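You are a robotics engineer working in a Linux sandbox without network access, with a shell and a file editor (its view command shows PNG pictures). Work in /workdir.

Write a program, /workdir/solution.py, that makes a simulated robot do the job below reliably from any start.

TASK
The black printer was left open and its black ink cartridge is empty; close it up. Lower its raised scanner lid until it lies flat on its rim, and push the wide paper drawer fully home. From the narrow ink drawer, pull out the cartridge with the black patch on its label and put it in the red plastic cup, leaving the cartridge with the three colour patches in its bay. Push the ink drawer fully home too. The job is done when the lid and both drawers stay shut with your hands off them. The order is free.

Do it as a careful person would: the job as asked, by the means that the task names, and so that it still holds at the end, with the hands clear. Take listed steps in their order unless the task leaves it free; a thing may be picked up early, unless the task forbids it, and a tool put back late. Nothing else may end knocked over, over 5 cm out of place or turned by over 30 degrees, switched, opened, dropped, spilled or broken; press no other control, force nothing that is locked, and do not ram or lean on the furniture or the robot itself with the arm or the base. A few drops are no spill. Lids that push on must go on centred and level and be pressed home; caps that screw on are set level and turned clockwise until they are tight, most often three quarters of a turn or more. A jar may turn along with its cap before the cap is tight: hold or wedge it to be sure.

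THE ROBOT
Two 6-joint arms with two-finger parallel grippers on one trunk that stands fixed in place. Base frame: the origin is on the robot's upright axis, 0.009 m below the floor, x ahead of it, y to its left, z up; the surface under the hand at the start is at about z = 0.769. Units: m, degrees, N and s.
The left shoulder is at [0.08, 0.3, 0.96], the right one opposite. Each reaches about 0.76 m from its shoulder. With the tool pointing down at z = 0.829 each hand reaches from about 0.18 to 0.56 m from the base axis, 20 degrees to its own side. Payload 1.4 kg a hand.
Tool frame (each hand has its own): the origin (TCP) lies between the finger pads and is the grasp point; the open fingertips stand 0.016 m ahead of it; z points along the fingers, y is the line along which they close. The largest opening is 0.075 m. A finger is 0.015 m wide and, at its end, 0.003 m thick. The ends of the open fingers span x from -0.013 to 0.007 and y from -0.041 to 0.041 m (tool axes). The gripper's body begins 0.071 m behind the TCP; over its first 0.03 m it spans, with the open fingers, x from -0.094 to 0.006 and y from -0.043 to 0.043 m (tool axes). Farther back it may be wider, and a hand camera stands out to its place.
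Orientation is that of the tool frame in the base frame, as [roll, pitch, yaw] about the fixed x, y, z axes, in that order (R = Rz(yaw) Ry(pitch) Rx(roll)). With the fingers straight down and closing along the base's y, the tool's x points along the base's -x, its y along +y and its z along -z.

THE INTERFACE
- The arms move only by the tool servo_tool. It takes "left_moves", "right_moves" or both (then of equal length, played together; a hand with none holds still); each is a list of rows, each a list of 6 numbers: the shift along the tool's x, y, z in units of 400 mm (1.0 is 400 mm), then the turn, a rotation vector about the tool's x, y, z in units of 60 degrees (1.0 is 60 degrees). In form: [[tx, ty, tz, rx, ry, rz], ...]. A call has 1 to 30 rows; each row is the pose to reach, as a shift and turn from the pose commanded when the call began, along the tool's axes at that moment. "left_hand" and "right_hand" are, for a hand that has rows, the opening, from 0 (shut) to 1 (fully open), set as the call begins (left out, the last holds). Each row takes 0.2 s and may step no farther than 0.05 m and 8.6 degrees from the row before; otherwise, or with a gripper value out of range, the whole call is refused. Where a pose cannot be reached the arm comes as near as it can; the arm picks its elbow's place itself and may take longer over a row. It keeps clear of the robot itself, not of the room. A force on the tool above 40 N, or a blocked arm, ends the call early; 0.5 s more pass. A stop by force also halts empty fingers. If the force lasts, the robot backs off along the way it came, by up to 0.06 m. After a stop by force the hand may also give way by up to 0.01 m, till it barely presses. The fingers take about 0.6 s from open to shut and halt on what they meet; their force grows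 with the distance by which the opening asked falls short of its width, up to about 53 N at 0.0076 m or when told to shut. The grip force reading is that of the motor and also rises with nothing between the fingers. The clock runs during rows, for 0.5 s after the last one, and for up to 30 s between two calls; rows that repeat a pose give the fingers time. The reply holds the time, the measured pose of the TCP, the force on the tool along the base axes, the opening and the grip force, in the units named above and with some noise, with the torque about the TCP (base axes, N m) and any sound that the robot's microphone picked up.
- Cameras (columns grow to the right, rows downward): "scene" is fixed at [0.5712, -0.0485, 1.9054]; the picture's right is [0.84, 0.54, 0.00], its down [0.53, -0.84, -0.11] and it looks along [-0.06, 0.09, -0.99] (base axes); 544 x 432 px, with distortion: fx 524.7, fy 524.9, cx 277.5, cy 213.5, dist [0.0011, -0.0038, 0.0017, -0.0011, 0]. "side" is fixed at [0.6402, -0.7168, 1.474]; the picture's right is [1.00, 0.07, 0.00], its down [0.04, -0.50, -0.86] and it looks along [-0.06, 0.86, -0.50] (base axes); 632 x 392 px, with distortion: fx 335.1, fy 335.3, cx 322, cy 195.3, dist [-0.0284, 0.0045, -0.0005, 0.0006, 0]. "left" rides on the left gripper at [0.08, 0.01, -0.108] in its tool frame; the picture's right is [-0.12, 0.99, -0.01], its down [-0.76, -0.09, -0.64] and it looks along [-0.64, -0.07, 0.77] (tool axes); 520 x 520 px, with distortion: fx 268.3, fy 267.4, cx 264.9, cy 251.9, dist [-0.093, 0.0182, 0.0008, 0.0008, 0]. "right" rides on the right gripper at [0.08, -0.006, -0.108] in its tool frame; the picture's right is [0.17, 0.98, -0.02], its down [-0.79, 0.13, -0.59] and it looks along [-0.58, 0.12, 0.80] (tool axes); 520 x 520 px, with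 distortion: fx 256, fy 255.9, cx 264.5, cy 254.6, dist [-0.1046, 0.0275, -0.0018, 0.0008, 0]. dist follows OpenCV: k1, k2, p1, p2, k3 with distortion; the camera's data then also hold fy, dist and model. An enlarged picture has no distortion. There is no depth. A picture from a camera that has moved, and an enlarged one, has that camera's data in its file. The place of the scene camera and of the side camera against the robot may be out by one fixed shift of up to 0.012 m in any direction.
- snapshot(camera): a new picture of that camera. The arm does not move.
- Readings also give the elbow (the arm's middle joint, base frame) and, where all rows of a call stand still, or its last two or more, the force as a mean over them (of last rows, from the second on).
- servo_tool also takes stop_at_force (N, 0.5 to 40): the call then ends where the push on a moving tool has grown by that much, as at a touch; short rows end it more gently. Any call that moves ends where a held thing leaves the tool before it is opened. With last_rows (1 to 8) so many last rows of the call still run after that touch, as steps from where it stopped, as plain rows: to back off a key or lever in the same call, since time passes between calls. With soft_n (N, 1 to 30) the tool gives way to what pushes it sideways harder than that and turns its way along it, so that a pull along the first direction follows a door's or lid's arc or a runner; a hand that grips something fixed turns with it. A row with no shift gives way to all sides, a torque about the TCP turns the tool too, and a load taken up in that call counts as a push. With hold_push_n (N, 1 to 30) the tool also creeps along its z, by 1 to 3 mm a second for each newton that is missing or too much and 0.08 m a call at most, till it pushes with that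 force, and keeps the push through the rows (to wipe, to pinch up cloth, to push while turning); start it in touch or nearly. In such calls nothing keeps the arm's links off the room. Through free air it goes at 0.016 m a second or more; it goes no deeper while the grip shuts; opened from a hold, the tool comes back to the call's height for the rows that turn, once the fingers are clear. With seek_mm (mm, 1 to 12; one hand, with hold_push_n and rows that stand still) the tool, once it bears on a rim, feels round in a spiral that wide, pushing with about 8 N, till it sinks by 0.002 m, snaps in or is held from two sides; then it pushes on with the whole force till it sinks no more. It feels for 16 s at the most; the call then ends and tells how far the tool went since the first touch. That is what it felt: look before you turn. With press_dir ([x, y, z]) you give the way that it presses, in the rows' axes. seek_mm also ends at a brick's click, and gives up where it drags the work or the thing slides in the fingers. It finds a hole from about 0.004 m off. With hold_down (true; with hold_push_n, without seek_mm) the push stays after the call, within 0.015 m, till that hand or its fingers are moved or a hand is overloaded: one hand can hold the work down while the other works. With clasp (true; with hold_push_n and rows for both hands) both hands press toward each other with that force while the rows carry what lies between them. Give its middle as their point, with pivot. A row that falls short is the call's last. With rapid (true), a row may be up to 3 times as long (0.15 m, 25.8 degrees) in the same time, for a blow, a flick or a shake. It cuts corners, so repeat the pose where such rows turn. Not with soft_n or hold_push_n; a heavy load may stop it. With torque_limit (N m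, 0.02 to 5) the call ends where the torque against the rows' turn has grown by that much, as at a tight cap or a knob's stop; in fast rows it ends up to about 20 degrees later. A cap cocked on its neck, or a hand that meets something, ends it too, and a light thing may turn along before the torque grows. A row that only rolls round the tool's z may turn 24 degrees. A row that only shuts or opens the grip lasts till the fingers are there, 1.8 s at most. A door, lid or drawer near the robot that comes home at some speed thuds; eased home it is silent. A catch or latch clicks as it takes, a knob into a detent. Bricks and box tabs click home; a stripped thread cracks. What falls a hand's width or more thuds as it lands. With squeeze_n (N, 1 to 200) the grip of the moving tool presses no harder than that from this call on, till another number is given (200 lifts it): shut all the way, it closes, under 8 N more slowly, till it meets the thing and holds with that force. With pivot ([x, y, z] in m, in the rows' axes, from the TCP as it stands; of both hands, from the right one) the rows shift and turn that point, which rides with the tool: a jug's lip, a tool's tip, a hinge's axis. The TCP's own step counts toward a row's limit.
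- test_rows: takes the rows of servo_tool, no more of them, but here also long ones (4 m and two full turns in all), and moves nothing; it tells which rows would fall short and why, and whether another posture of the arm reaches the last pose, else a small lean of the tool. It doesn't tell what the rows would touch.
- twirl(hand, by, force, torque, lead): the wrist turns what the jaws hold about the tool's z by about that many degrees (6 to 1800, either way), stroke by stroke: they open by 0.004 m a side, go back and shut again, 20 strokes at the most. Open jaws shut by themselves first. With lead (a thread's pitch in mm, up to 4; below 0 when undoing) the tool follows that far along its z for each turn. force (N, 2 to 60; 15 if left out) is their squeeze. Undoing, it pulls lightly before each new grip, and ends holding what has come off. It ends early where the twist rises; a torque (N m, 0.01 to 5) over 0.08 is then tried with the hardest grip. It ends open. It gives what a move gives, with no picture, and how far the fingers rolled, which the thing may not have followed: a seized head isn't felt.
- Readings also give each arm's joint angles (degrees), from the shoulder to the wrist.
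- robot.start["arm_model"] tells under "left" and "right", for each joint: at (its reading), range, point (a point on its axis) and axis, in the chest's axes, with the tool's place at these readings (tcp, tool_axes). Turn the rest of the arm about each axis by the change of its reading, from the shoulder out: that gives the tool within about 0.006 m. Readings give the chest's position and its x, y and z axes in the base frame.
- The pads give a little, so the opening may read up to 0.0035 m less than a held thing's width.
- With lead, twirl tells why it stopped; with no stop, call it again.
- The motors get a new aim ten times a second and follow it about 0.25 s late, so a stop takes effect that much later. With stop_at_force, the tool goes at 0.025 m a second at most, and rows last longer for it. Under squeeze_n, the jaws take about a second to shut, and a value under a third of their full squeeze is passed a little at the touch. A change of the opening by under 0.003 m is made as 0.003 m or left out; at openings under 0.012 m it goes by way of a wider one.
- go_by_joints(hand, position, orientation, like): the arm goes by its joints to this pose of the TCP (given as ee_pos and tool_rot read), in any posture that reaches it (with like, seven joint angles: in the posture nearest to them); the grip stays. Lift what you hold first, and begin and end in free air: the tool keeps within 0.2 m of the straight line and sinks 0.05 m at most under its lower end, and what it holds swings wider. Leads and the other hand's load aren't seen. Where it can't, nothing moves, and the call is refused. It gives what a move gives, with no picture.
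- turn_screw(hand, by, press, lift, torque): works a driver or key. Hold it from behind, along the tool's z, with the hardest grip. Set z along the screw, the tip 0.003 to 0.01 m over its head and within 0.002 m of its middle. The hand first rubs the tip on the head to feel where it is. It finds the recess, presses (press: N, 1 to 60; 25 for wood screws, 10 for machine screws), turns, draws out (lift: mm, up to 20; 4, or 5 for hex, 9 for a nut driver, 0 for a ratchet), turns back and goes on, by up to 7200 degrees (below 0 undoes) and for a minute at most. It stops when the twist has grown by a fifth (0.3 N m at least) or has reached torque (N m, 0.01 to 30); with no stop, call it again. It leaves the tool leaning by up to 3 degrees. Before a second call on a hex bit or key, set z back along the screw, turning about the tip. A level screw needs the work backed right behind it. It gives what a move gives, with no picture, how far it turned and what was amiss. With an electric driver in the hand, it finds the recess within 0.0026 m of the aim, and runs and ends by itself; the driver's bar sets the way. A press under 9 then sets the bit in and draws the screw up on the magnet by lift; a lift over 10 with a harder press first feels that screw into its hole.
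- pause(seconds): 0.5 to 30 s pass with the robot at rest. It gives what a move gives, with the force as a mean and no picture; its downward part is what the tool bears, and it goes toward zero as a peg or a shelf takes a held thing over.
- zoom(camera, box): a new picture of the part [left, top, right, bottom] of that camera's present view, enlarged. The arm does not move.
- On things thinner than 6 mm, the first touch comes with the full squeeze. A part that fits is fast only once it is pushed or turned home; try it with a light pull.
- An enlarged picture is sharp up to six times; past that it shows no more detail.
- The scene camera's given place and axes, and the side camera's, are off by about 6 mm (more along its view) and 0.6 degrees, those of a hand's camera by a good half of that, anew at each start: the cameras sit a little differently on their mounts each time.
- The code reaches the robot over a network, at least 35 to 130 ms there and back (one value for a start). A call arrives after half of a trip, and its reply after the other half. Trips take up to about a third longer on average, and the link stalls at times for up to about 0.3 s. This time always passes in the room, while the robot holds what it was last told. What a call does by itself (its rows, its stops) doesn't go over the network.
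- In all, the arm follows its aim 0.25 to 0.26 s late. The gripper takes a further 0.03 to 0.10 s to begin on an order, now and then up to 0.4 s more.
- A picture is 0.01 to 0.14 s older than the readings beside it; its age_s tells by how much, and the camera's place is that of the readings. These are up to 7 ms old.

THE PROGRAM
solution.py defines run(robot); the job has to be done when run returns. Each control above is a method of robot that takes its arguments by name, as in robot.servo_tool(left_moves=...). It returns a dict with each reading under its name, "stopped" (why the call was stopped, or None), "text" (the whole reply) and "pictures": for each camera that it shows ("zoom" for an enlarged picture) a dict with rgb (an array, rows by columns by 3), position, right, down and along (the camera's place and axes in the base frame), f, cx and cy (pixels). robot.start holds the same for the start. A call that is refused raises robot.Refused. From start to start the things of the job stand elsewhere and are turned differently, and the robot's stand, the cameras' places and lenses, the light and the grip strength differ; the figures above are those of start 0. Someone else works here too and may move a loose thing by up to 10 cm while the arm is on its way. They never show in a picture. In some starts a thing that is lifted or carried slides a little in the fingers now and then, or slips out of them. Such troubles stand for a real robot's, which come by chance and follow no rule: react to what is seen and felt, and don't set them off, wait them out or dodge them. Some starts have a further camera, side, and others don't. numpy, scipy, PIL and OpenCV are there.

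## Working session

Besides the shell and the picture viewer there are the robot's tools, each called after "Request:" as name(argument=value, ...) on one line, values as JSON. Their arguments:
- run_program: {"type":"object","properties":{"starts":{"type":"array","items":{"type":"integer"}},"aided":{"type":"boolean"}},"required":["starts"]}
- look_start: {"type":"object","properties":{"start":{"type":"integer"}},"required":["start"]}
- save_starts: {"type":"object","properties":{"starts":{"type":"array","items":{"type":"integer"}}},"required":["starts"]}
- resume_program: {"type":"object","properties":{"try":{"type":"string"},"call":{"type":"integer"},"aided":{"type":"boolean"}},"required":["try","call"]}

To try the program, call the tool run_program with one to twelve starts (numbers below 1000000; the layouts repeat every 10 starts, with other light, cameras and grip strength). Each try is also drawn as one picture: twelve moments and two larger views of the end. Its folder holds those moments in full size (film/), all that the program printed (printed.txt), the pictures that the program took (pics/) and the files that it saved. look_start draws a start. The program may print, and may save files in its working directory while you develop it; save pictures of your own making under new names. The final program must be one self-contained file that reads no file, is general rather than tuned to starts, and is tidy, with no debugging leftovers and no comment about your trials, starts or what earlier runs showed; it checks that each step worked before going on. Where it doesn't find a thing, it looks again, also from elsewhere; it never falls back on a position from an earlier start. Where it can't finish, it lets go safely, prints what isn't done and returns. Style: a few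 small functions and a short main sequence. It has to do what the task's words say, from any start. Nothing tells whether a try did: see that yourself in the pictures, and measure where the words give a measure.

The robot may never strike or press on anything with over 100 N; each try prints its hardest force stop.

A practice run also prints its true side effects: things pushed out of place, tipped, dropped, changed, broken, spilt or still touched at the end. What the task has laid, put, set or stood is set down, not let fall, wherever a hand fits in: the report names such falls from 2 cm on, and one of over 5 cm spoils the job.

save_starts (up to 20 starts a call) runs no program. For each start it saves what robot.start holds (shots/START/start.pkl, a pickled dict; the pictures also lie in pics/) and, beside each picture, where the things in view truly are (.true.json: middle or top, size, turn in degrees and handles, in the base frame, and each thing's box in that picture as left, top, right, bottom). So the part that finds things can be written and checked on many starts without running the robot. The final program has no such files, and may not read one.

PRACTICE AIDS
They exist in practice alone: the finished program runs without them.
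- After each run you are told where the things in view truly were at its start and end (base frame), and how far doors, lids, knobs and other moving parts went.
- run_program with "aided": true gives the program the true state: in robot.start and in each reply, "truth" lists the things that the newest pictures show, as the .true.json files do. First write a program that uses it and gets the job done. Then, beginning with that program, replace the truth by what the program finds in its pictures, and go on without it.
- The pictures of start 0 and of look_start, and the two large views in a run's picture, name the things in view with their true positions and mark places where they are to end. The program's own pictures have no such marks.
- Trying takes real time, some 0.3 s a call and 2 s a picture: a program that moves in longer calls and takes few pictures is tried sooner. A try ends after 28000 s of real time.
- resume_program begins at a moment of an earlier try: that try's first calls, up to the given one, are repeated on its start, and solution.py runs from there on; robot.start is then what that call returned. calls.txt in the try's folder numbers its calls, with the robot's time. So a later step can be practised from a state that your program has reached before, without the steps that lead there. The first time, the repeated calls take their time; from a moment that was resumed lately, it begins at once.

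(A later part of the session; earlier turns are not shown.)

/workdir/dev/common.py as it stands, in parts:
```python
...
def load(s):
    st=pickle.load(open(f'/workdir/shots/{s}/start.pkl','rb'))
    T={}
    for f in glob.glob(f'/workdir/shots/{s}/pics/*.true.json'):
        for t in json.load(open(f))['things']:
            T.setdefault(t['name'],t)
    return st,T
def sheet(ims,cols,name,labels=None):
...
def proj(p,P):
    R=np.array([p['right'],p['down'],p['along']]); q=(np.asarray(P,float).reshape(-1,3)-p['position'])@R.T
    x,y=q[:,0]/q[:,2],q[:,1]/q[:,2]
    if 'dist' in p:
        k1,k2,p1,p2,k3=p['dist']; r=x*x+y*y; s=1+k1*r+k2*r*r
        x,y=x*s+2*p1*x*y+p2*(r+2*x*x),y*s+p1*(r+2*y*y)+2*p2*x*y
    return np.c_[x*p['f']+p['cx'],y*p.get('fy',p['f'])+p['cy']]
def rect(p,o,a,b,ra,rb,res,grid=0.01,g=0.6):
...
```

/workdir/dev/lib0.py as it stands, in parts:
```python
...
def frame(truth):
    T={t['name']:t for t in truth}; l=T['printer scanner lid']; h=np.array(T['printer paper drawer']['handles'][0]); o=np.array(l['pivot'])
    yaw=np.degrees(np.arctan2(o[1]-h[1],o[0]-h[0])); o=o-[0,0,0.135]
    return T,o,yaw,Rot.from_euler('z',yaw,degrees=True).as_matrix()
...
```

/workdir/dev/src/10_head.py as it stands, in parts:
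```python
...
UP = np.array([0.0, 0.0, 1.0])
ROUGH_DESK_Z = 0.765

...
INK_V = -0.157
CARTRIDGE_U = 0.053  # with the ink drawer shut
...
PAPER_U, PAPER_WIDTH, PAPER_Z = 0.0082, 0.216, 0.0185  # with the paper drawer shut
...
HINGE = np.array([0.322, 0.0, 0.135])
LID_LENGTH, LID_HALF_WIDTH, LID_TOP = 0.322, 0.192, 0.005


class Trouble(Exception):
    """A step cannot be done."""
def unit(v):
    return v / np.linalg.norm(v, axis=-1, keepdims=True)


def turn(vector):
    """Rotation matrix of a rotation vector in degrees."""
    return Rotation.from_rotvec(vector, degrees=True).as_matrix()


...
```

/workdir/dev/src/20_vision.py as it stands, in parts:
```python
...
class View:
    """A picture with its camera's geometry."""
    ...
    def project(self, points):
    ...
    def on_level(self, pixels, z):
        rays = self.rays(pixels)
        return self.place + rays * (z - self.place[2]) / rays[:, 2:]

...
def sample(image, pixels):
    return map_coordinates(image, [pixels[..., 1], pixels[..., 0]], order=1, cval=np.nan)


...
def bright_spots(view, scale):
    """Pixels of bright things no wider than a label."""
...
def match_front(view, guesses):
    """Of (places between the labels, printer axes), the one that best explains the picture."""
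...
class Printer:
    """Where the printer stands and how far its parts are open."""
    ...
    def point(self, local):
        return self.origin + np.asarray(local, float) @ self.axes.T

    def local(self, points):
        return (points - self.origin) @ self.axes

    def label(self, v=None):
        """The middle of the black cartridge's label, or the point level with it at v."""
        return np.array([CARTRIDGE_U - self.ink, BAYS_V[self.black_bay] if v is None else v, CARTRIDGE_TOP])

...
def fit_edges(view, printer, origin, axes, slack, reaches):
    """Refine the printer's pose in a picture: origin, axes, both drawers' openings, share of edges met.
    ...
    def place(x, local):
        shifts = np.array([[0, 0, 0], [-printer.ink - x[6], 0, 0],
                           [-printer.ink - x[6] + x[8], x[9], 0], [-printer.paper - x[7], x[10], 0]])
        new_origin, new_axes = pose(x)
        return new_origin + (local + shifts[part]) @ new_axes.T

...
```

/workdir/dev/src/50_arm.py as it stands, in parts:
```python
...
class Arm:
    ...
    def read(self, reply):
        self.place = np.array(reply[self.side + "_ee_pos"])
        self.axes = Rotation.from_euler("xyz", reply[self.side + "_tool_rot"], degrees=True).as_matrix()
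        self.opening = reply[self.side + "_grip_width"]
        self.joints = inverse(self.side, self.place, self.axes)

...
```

View /workdir/tmp/a.png

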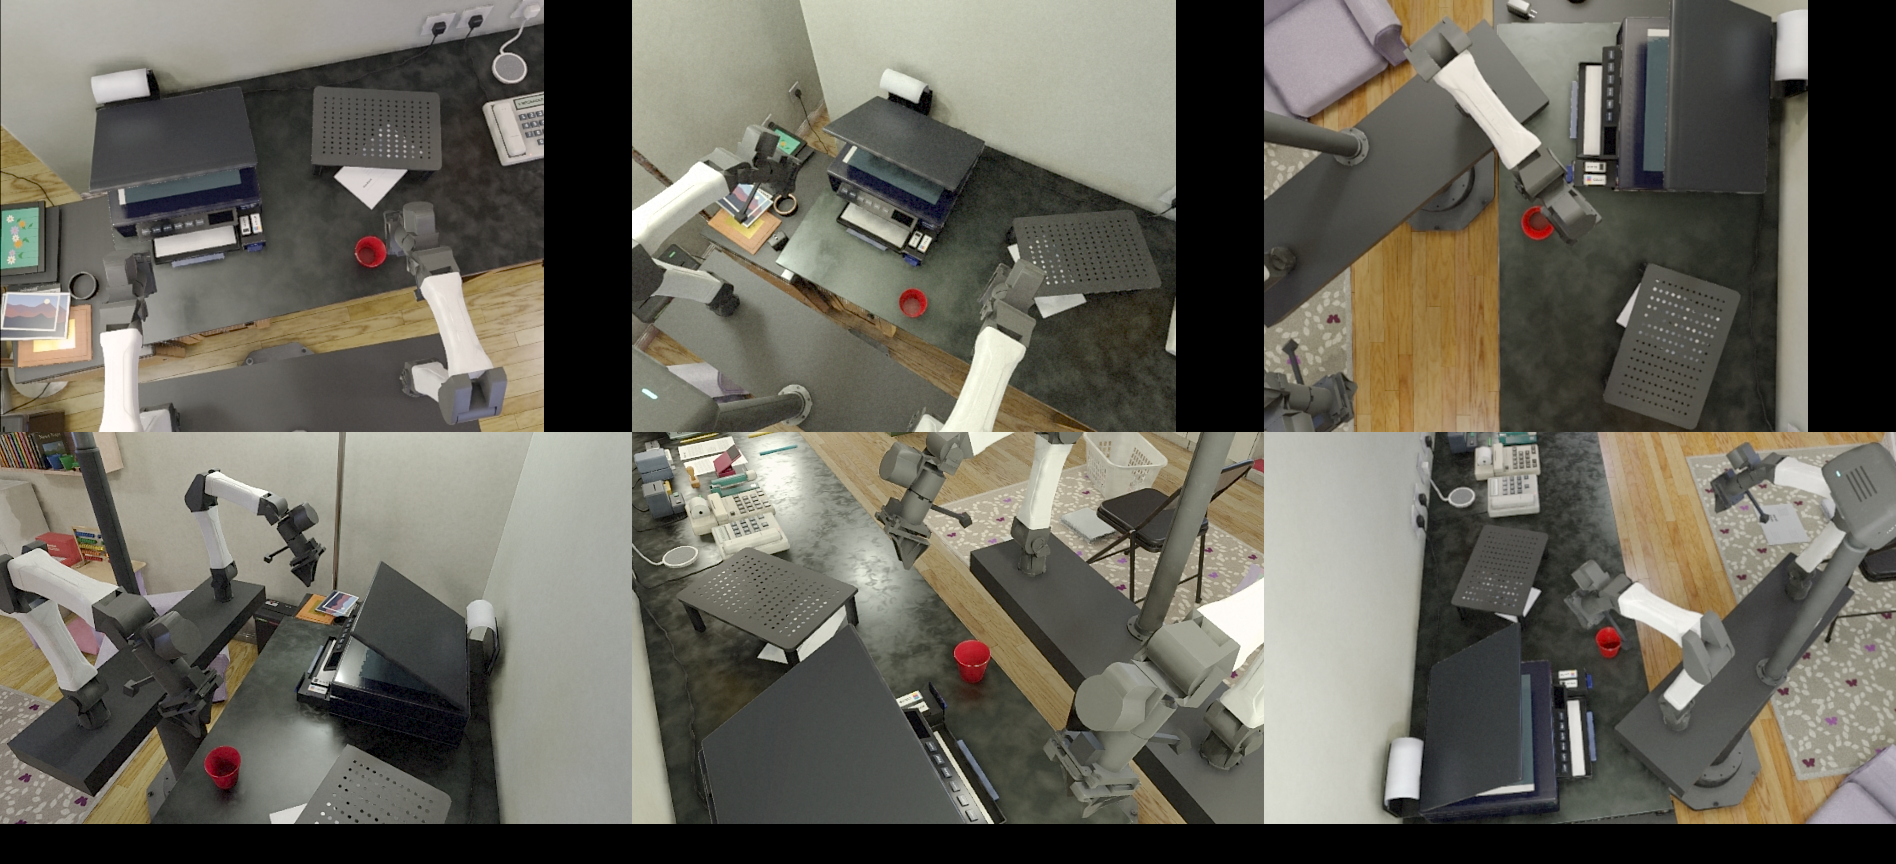

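```bash
cd /workdir/dev; cat > t11.py <<'E'
from common import *
exec(''.join(open(f).read() for f in ['src/10_head.py','src/20_vision.py','src/40_kin.py']))
import matplotlib; 
E
python3 t11.py; cat > t11.py <<'E'
from common import *
exec(''.join(open(f).read() for f in ['src/10_head.py','src/20_vision.py','src/40_kin.py']))
def coarse(v):
    pos=v.on_level(bright_spots(v,v.f[0]/(v.place[2]-0.83)),0.831)
    mid,ax,gap=match_front(v,[(pos,turn(UP*y)) for y in range(-111,112,3)])
    pr=Printer(None,ax,0.096,PAPER_U-(CARTRIDGE_U-0.096)-gap); pr.origin=mid-ax@pr.label(INK_V)
    pr.origin,pr.axes,pr.ink,pr.paper,met=fit_edges(v,pr,pr.origin,pr.axes,(0.01,0.01,0.005,0.02),(0.01,0.006,0.003)); return pr
def lid_scores(view,pr,angles):
    level=np.log(view.rgb+15)
    corners=np.array([(0,-1,1),(-1,-1,1),(-1,1,1),(0,1,1)])*(LID_LENGTH,LID_HALF_WIDTH,0)
    out=[]
    for a in angles:
        c=pr.point(HINGE+corners@turn([0,a,0]).T); sc=[]
        for i in range(3):
            px=view.project(np.linspace(c[i],c[i+1],62))[1:-1]; n=unit(px[-1]-px[0]+1e-9)[::-1]*(1,-1)*1.5
            step=np.stack([sample(level[...,k],px+n)-sample(level[...,k],px-n) for k in range(3)],-1)
            step=np.nan_to_num(step).reshape(6,10,3); sc.append(np.tanh(4*np.linalg.norm(np.median(step,1),axis=1)).mean())
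        out.append(sc)
    return np.array(out)
if __name__=='__main__':
  A=np.arange(-5,60,0.5); ims=[]
  for s in range(20):
    st,T=load(s); v=View(st['pictures']['scene']); pr=coarse(v); t=T['printer scanner lid']['now']
    S=lid_scores(v,pr,A); tot=S@[0.5,1,0.5]; k=np.argmax(tot*(A>8)); oth=tot[(abs(A-t)>4)&(A>8)]
    print(s,t,A[k],tot[k].round(2),oth.max().round(2),A[(abs(A-t)>4)&(A>8)][oth.argmax()],'side' in st['pictures'])
    R=pr.axes@turn([0,t,0]); ims.append(rect(st['pictures']['scene'],pr.point(HINGE),-R[:,1],-R[:,0],(-0.24,0.24),(-0.04,0.38),0.0014,grid=0.04))
  sheet(ims,5,'a.png',list(range(20)))
E
python3 t11.py
```

```text
0 28.0 30.0 1.56 1.14 18.0 True
1 28.5 28.0 1.84 1.56 21.5 True
2 30.0 31.5 1.84 1.14 58.5 True
3 27.1 29.0 1.84 1.34 15.5 True
4 30.0 30.0 1.8 1.35 14.5 True
5 35.5 34.5 1.04 0.98 19.0 True
6 32.2 33.0 1.6 1.12 10.0 True
7 32.3 32.5 1.68 1.1 8.5 True
8 34.2 36.0 1.16 1.09 24.0 True
9 25.1 25.5 1.67 1.42 18.5 True
10 28.0 29.5 1.68 1.4 53.5 True
11 28.5 30.5 1.72 1.22 59.0 True
12 30.0 30.5 1.75 1.44 18.0 True
13 27.1 27.5 1.5 1.32 23.0 True
14 30.0 32.5 1.34 1.16 9.5 True
15 35.5 38.0 1.67 1.37 9.5 True
16 32.2 33.5 1.76 1.29 20.0 True
17 32.3 33.5 1.33 1.08 15.0 True
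18 34.2 37.0 1.69 1.24 27.5 True
19 25.1 27.0 1.32 1.3 16.0 TrueTraceback (most recent call last):
  File "/workdir/dev/t11.py", line 3, in <module>
    import matplotlib;
    ^^^^^^^^^^^^^^^^^
ModuleNotFoundError: No module named 'matplotlib'
```

View /workdir/tmp/a.png

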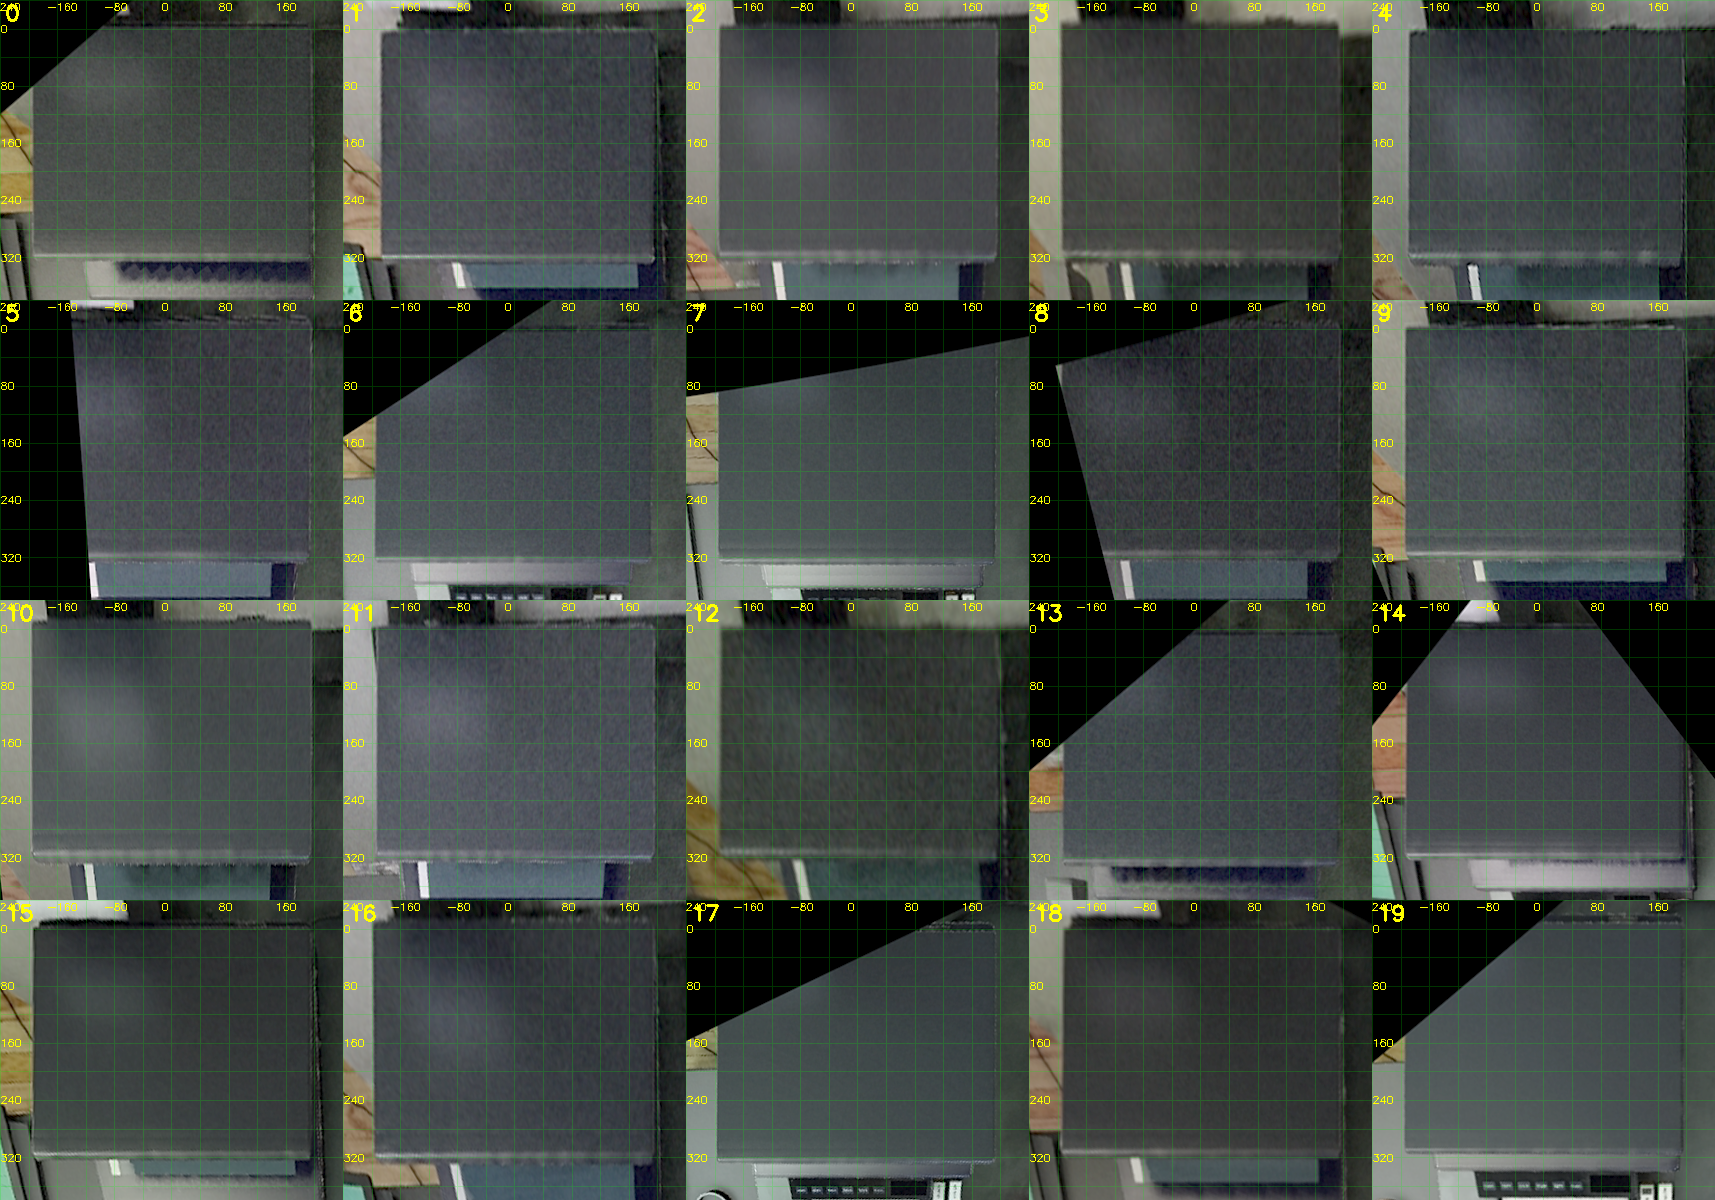

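```bash
cd /workdir/dev; cat >> src/20_vision.py <<'E'


def lid_angle(view, printer):
    """The angle at which the lid's outline lies on edges of the picture, with none across the lid."""
    level = np.log(view.rgb + 15)
    angles = np.arange(0, 66, 0.5)
    outline = np.array([(0, -1, 0), (-1, -1, 0), (-1, 1, 0), (0, 1, 0)]) * (LID_LENGTH - 0.002, LID_HALF_WIDTH, 0)
    corners = printer.point(HINGE + outline @ turn(np.outer(-angles, (0, 1, 0))))
    pixels = view.project(np.linspace(corners[:, :-1], corners[:, 1:], 62)[1:-1])
    across = unit(pixels[-1] - pixels[0] + 1e-9)[..., ::-1] * (1.5, -1.5)
    steps = [sample(level[..., c], pixels + across) - sample(level[..., c], pixels - across) for c in range(3)]
    steps = np.median(np.nan_to_num(steps).reshape(3, 6, 10, -1, 3), axis=2)
    sharp = np.tanh(4 * np.linalg.norm(steps, axis=0)).mean(axis=0)
    return angles[np.argmax([sharp[k] @ (0.5, 1, 0.5) - 2 * sharp[k + 10:k + 30, 1].max() for k in range(102)])]
E
cat > t12.py <<'E'
from t11 import *
ims=[]
for s in range(20):
    st,T=load(s); v=View(st['pictures']['scene']); pr=coarse(v); t=T['printer scanner lid']['now']
    A=np.arange(0,66,0.5); S=lid_scores(v,pr,A); sc=np.array([S[k]@(0.5,1,0.5)-2*S[k+10:k+30,1].max() for k in range(102)]); far=abs(A[:102]-t)>5
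    print(s,t,lid_angle(v,pr),sc[~far].max().round(2),sc[far].max().round(2),A[:102][far][sc[far].argmax()])
    for c in('scene','side'):
        p=st['pictures'][c]; u,w=proj(p,T['plastic cup']['centre'])[0]
        ims.append(cv2.resize(gam(cv2.getRectSubPix(p['rgb'],(64,64),(u,w)),0.8),None,fx=2.5,fy=2.5))
sheet(ims,10,'a.png')
E
python3 t12.py
```

```text
0 28.0 29.5 0.77 0.41 33.5
1 28.5 28.0 1.34 0.32 34.5
2 30.0 31.5 1.61 0.59 35.5
3 27.1 28.5 1.42 0.58 32.5
4 30.0 31.5 1.2 0.14 36.0
5 35.5 36.5 0.79 0.28 41.0
6 32.2 32.5 1.21 0.2 37.5
7 32.3 34.5 1.06 0.39 37.5
8 34.2 36.0 0.79 0.17 40.5
9 25.1 27.0 1.18 0.54 31.5
10 28.0 29.5 1.43 0.47 33.5
11 28.5 30.0 1.35 0.39 34.0
12 30.0 30.0 1.27 0.16 36.0
13 27.1 27.0 1.09 0.22 32.5
14 30.0 33.0 0.7 0.56 36.0
15 35.5 37.0 1.03 0.74 9.5
16 32.2 33.5 1.41 0.3 38.0
17 32.3 32.0 0.91 0.34 37.5
18 34.2 36.5 1.2 0.32 39.5
19 25.1 27.5 0.94 0.83 30.5
```

View /workdir/tmp/a.png

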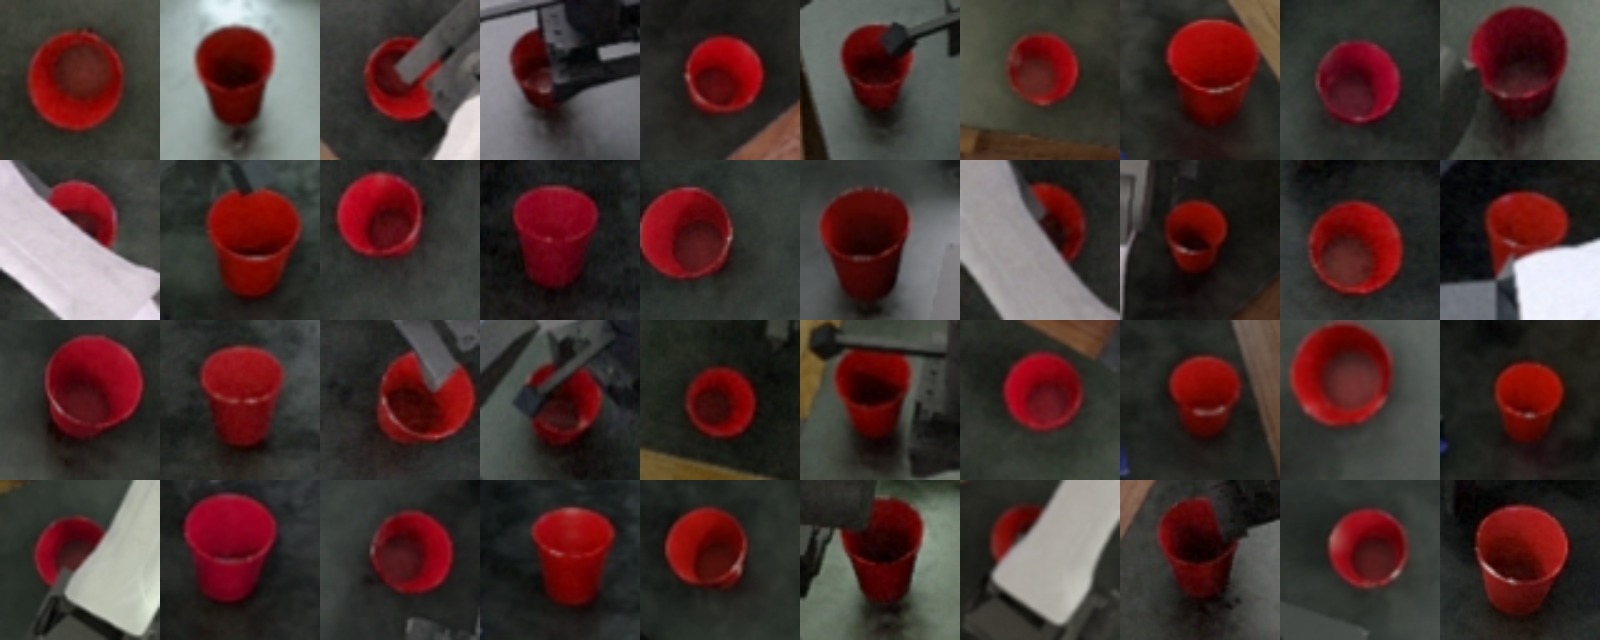

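```bash
cd /workdir/dev; cat > src/30_cup.py <<'E'


# ---------------------------------------------------------------- finding the cup

class Cup:
    """A cone that stands at foot; size is its scale against the usual measures."""

    def __init__(self, foot, size=1.0):
        self.foot, self.size = foot, size
        self.rim = foot + CUP_HEIGHT * size * UP
        self.radius = CUP_RADIUS * size

    def outline(self):
        ring = np.c_[COMPASS, np.zeros(len(COMPASS))]
        return np.vstack([self.rim + self.radius * ring, self.foot + CUP_FOOT_RADIUS * self.size * ring])


def fit_cup(view, pixels, desk_z, size, size_slack):
    """The cup whose outline wraps the pixels, and the share of that outline which they meet."""
    foot = view.on_level(pixels.mean(axis=0), desk_z + 0.045)[0] - 0.045 * UP
    scale = view.scale(foot)
    extent = (pixels @ COMPASS.T).max(axis=0) + 0.5

    def cup(x):
        return Cup(foot + x[:3] * (0.03, 0.03, 0.002), size + x[3] * size_slack)

    def misses(x):
        return ((view.project(cup(x).outline()) @ COMPASS.T).max(axis=0) - extent) / max(1.0, 0.001 * scale)

    x = least_squares(lambda x: np.r_[misses(x), x], np.zeros(4), loss="cauchy").x
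    return cup(x), np.mean(abs(misses(x)) < 1.3)


def cup_in(view, desk_z, size=1.0, size_slack=0.05):
    """The cup as one picture shows it, or None."""
    red, green, blue = np.moveaxis(view.rgb, 2, 0)
    mask = cv2.medianBlur(((red > 2.5 * green + 12) & (red > blue)).astype(np.uint8), 3)
    _, blobs, stats, _ = cv2.connectedComponentsWithStats(mask)
    largest = [k + 1 for k in np.argsort(-stats[1:, 4])[:3] if stats[k + 1, 4] > 100]
    for k in largest:
        cup, met = fit_cup(view, np.argwhere(blobs == k)[:, ::-1], desk_z, size, size_slack)
        if met > 0.7 and abs(cup.size - 1) < 0.2 and abs(cup.foot[2] - desk_z) < 0.02:
            return cup
    return None
E
python3 - <<'E'
s=open('src/10_head.py').read()
s=s.replace("LID_LENGTH, LID_HALF_WIDTH, LID_TOP = 0.322, 0.192, 0.005\n","LID_LENGTH, LID_HALF_WIDTH, LID_TOP = 0.322, 0.192, 0.005\n\nCUP_RADIUS, CUP_FOOT_RADIUS, CUP_HEIGHT = 0.0375, 0.0235, 0.07\n")
s=s.replace("ROUGH_DESK_Z","COMPASS = np.array([(np.cos(a), np.sin(a)) for a in np.radians(np.arange(0, 360, 7.5))])\nROUGH_DESK_Z")
open('src/10_head.py','w').write(s)
E
cat > t12.py <<'E'
from t11 import *
exec(open('src/30_cup.py').read())
for s in range(20):
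    st,T=load(s); v=View(st['pictures']['scene']); pr=coarse(v);o,yaw,Q=frame(T); o=o+Q@[-0.322,0,0]; C=T['plastic cup']
    c=cup_in(v,pr.origin[2]); c2=cup_in(View(st['pictures']['side']),o[2])
    print(s,C['size'],c and ((pr.local(c.foot)-(np.array(C['centre'])-o)@Q)[:2]*1000).round(),c and round(c.size,3),c2 and ((c2.foot-C['centre'])[:2]*1000).round(),c2 and round(c2.size,3))
E
python3 t12.py
```

```text
0 [0.075, 0.074, 0.068] [1. 2.] 1.033 [-4. -1.] 0.939
1 [0.08, 0.078, 0.068] [0. 7.] 1.066 [-20.  11.] 0.925
2 [0.077, 0.075, 0.069] [0. 4.] 1.125 [-2.  8.] 0.991
3 [0.078, 0.076, 0.068] [ 0. -2.] 1.057 [-8.  5.] 1.064
4 [0.076, 0.074, 0.068] [0. 1.] 1.029 [-3.  7.] 0.977
5 [0.078, 0.076, 0.07] None None [-16.   3.] 1.061
6 [0.078, 0.076, 0.07] [-2.  2.] 1.11 [5. 6.] 1.075
7 [0.077, 0.075, 0.069] [-0.  1.] 1.073 [ -5. -15.] 0.994
8 [0.075, 0.073, 0.068] None None [-6.  5.] 1.079
9 [0.076, 0.074, 0.071] [-2.  2.] 1.06 None None
10 [0.075, 0.074, 0.068] [-2.  3.] 1.054 [-1.  6.] 1.026
11 [0.08, 0.078, 0.068] [-2.  6.] 1.101 None None
12 [0.077, 0.075, 0.069] [0. 2.] 1.123 [-6. -0.] 1.033
13 [0.078, 0.076, 0.068] [-4.  2.] 1.108 [-3.  6.] 1.081
14 [0.076, 0.074, 0.068] [1. 1.] 1.012 [-14.   7.] 1.088
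15 [0.078, 0.076, 0.07] [-3. -3.] 0.99 [9. 7.] 1.102
16 [0.078, 0.076, 0.07] [-1. -0.] 1.1 [-12.   6.] 1.086
17 [0.077, 0.075, 0.069] [-3. -0.] 1.073 [3. 4.] 0.977
18 [0.075, 0.073, 0.068] None None [-6.  1.] 0.978
19 [0.076, 0.074, 0.071] [7. 0.] 1.029 [-3.  8.] 1.076
```

```bash
cd /workdir/dev; ls src; python3 - <<'E'
import pickle
st=pickle.load(open('/workdir/shots/0/start.pkl','rb')); print(st.keys()); print(st['text'][:900])
E
cat ../runs/005_start1/calls.txt | cut -c1-160 | head -8
```

```text
10_head.py
20_vision.py
30_cup.py
40_kin.py
50_arm.py
dict_keys(['stopped', 'text', 'clock', 'left_ee_pos', 'left_tool_rot', 'left_ft_force', 'left_torque', 'left_grip_width', 'left_finger_force', 'left_joint angles', 'left_elbow', 'right_ee_pos', 'right_tool_rot', 'right_ft_force', 'right_torque', 'right_grip_width', 'right_finger_force', 'right_joint angles', 'right_elbow', 'chest position', 'chest axes', 'pictures', 'arm_model'])
clock: 0.0
left_ee_pos: [0.3981, 0.3009, 0.8855]
left_tool_rot: [179.5, 0.3, 179.5]
left_ft_force: [0.5, -1.1, -0.1]
left_torque: [-0.03, 0.0, 0.01]
left_grip_width: 0.0749
left_finger_force: 0.0
left_joint angles: [0.1, 26.6, 0.0, 93.2, 59.8, 90.5, -0.3]
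left_elbow: [0.1981, 0.3001, 1.1959]
right_ee_pos: [0.397, -0.2974, 0.8842]
right_tool_rot: [179.7, 0.0, -179.5]
right_ft_force: [-0.8, 0.7, -0.5]
right_torque: [0.03, 0.01, 0.02]
right_grip_width: 0.0749
right_finger_force: 0.0
right_joint angles: [0.3, 26.8, 0.0, 93.4, 59.8, 89.7, -0.2]
right_elbow: [0.1991, -0.299, 1.1961]
chest position: [-0.0001, -0.0002, 0.96]
chest axes: [[1.0, 0.0, 0.0], [0.0, 1.0, 0.0], [0.0, 0.0, 1.0]]
1 1.7 s servo_tool
2 4.7 s servo_tool
3 5.5 s servo_tool
4 6.3 s servo_tool
5 7.2 s servo_tool
6 8.0 s servo_tool
7 8.8 s servo_tool
8 9.6 s servo_tool
```

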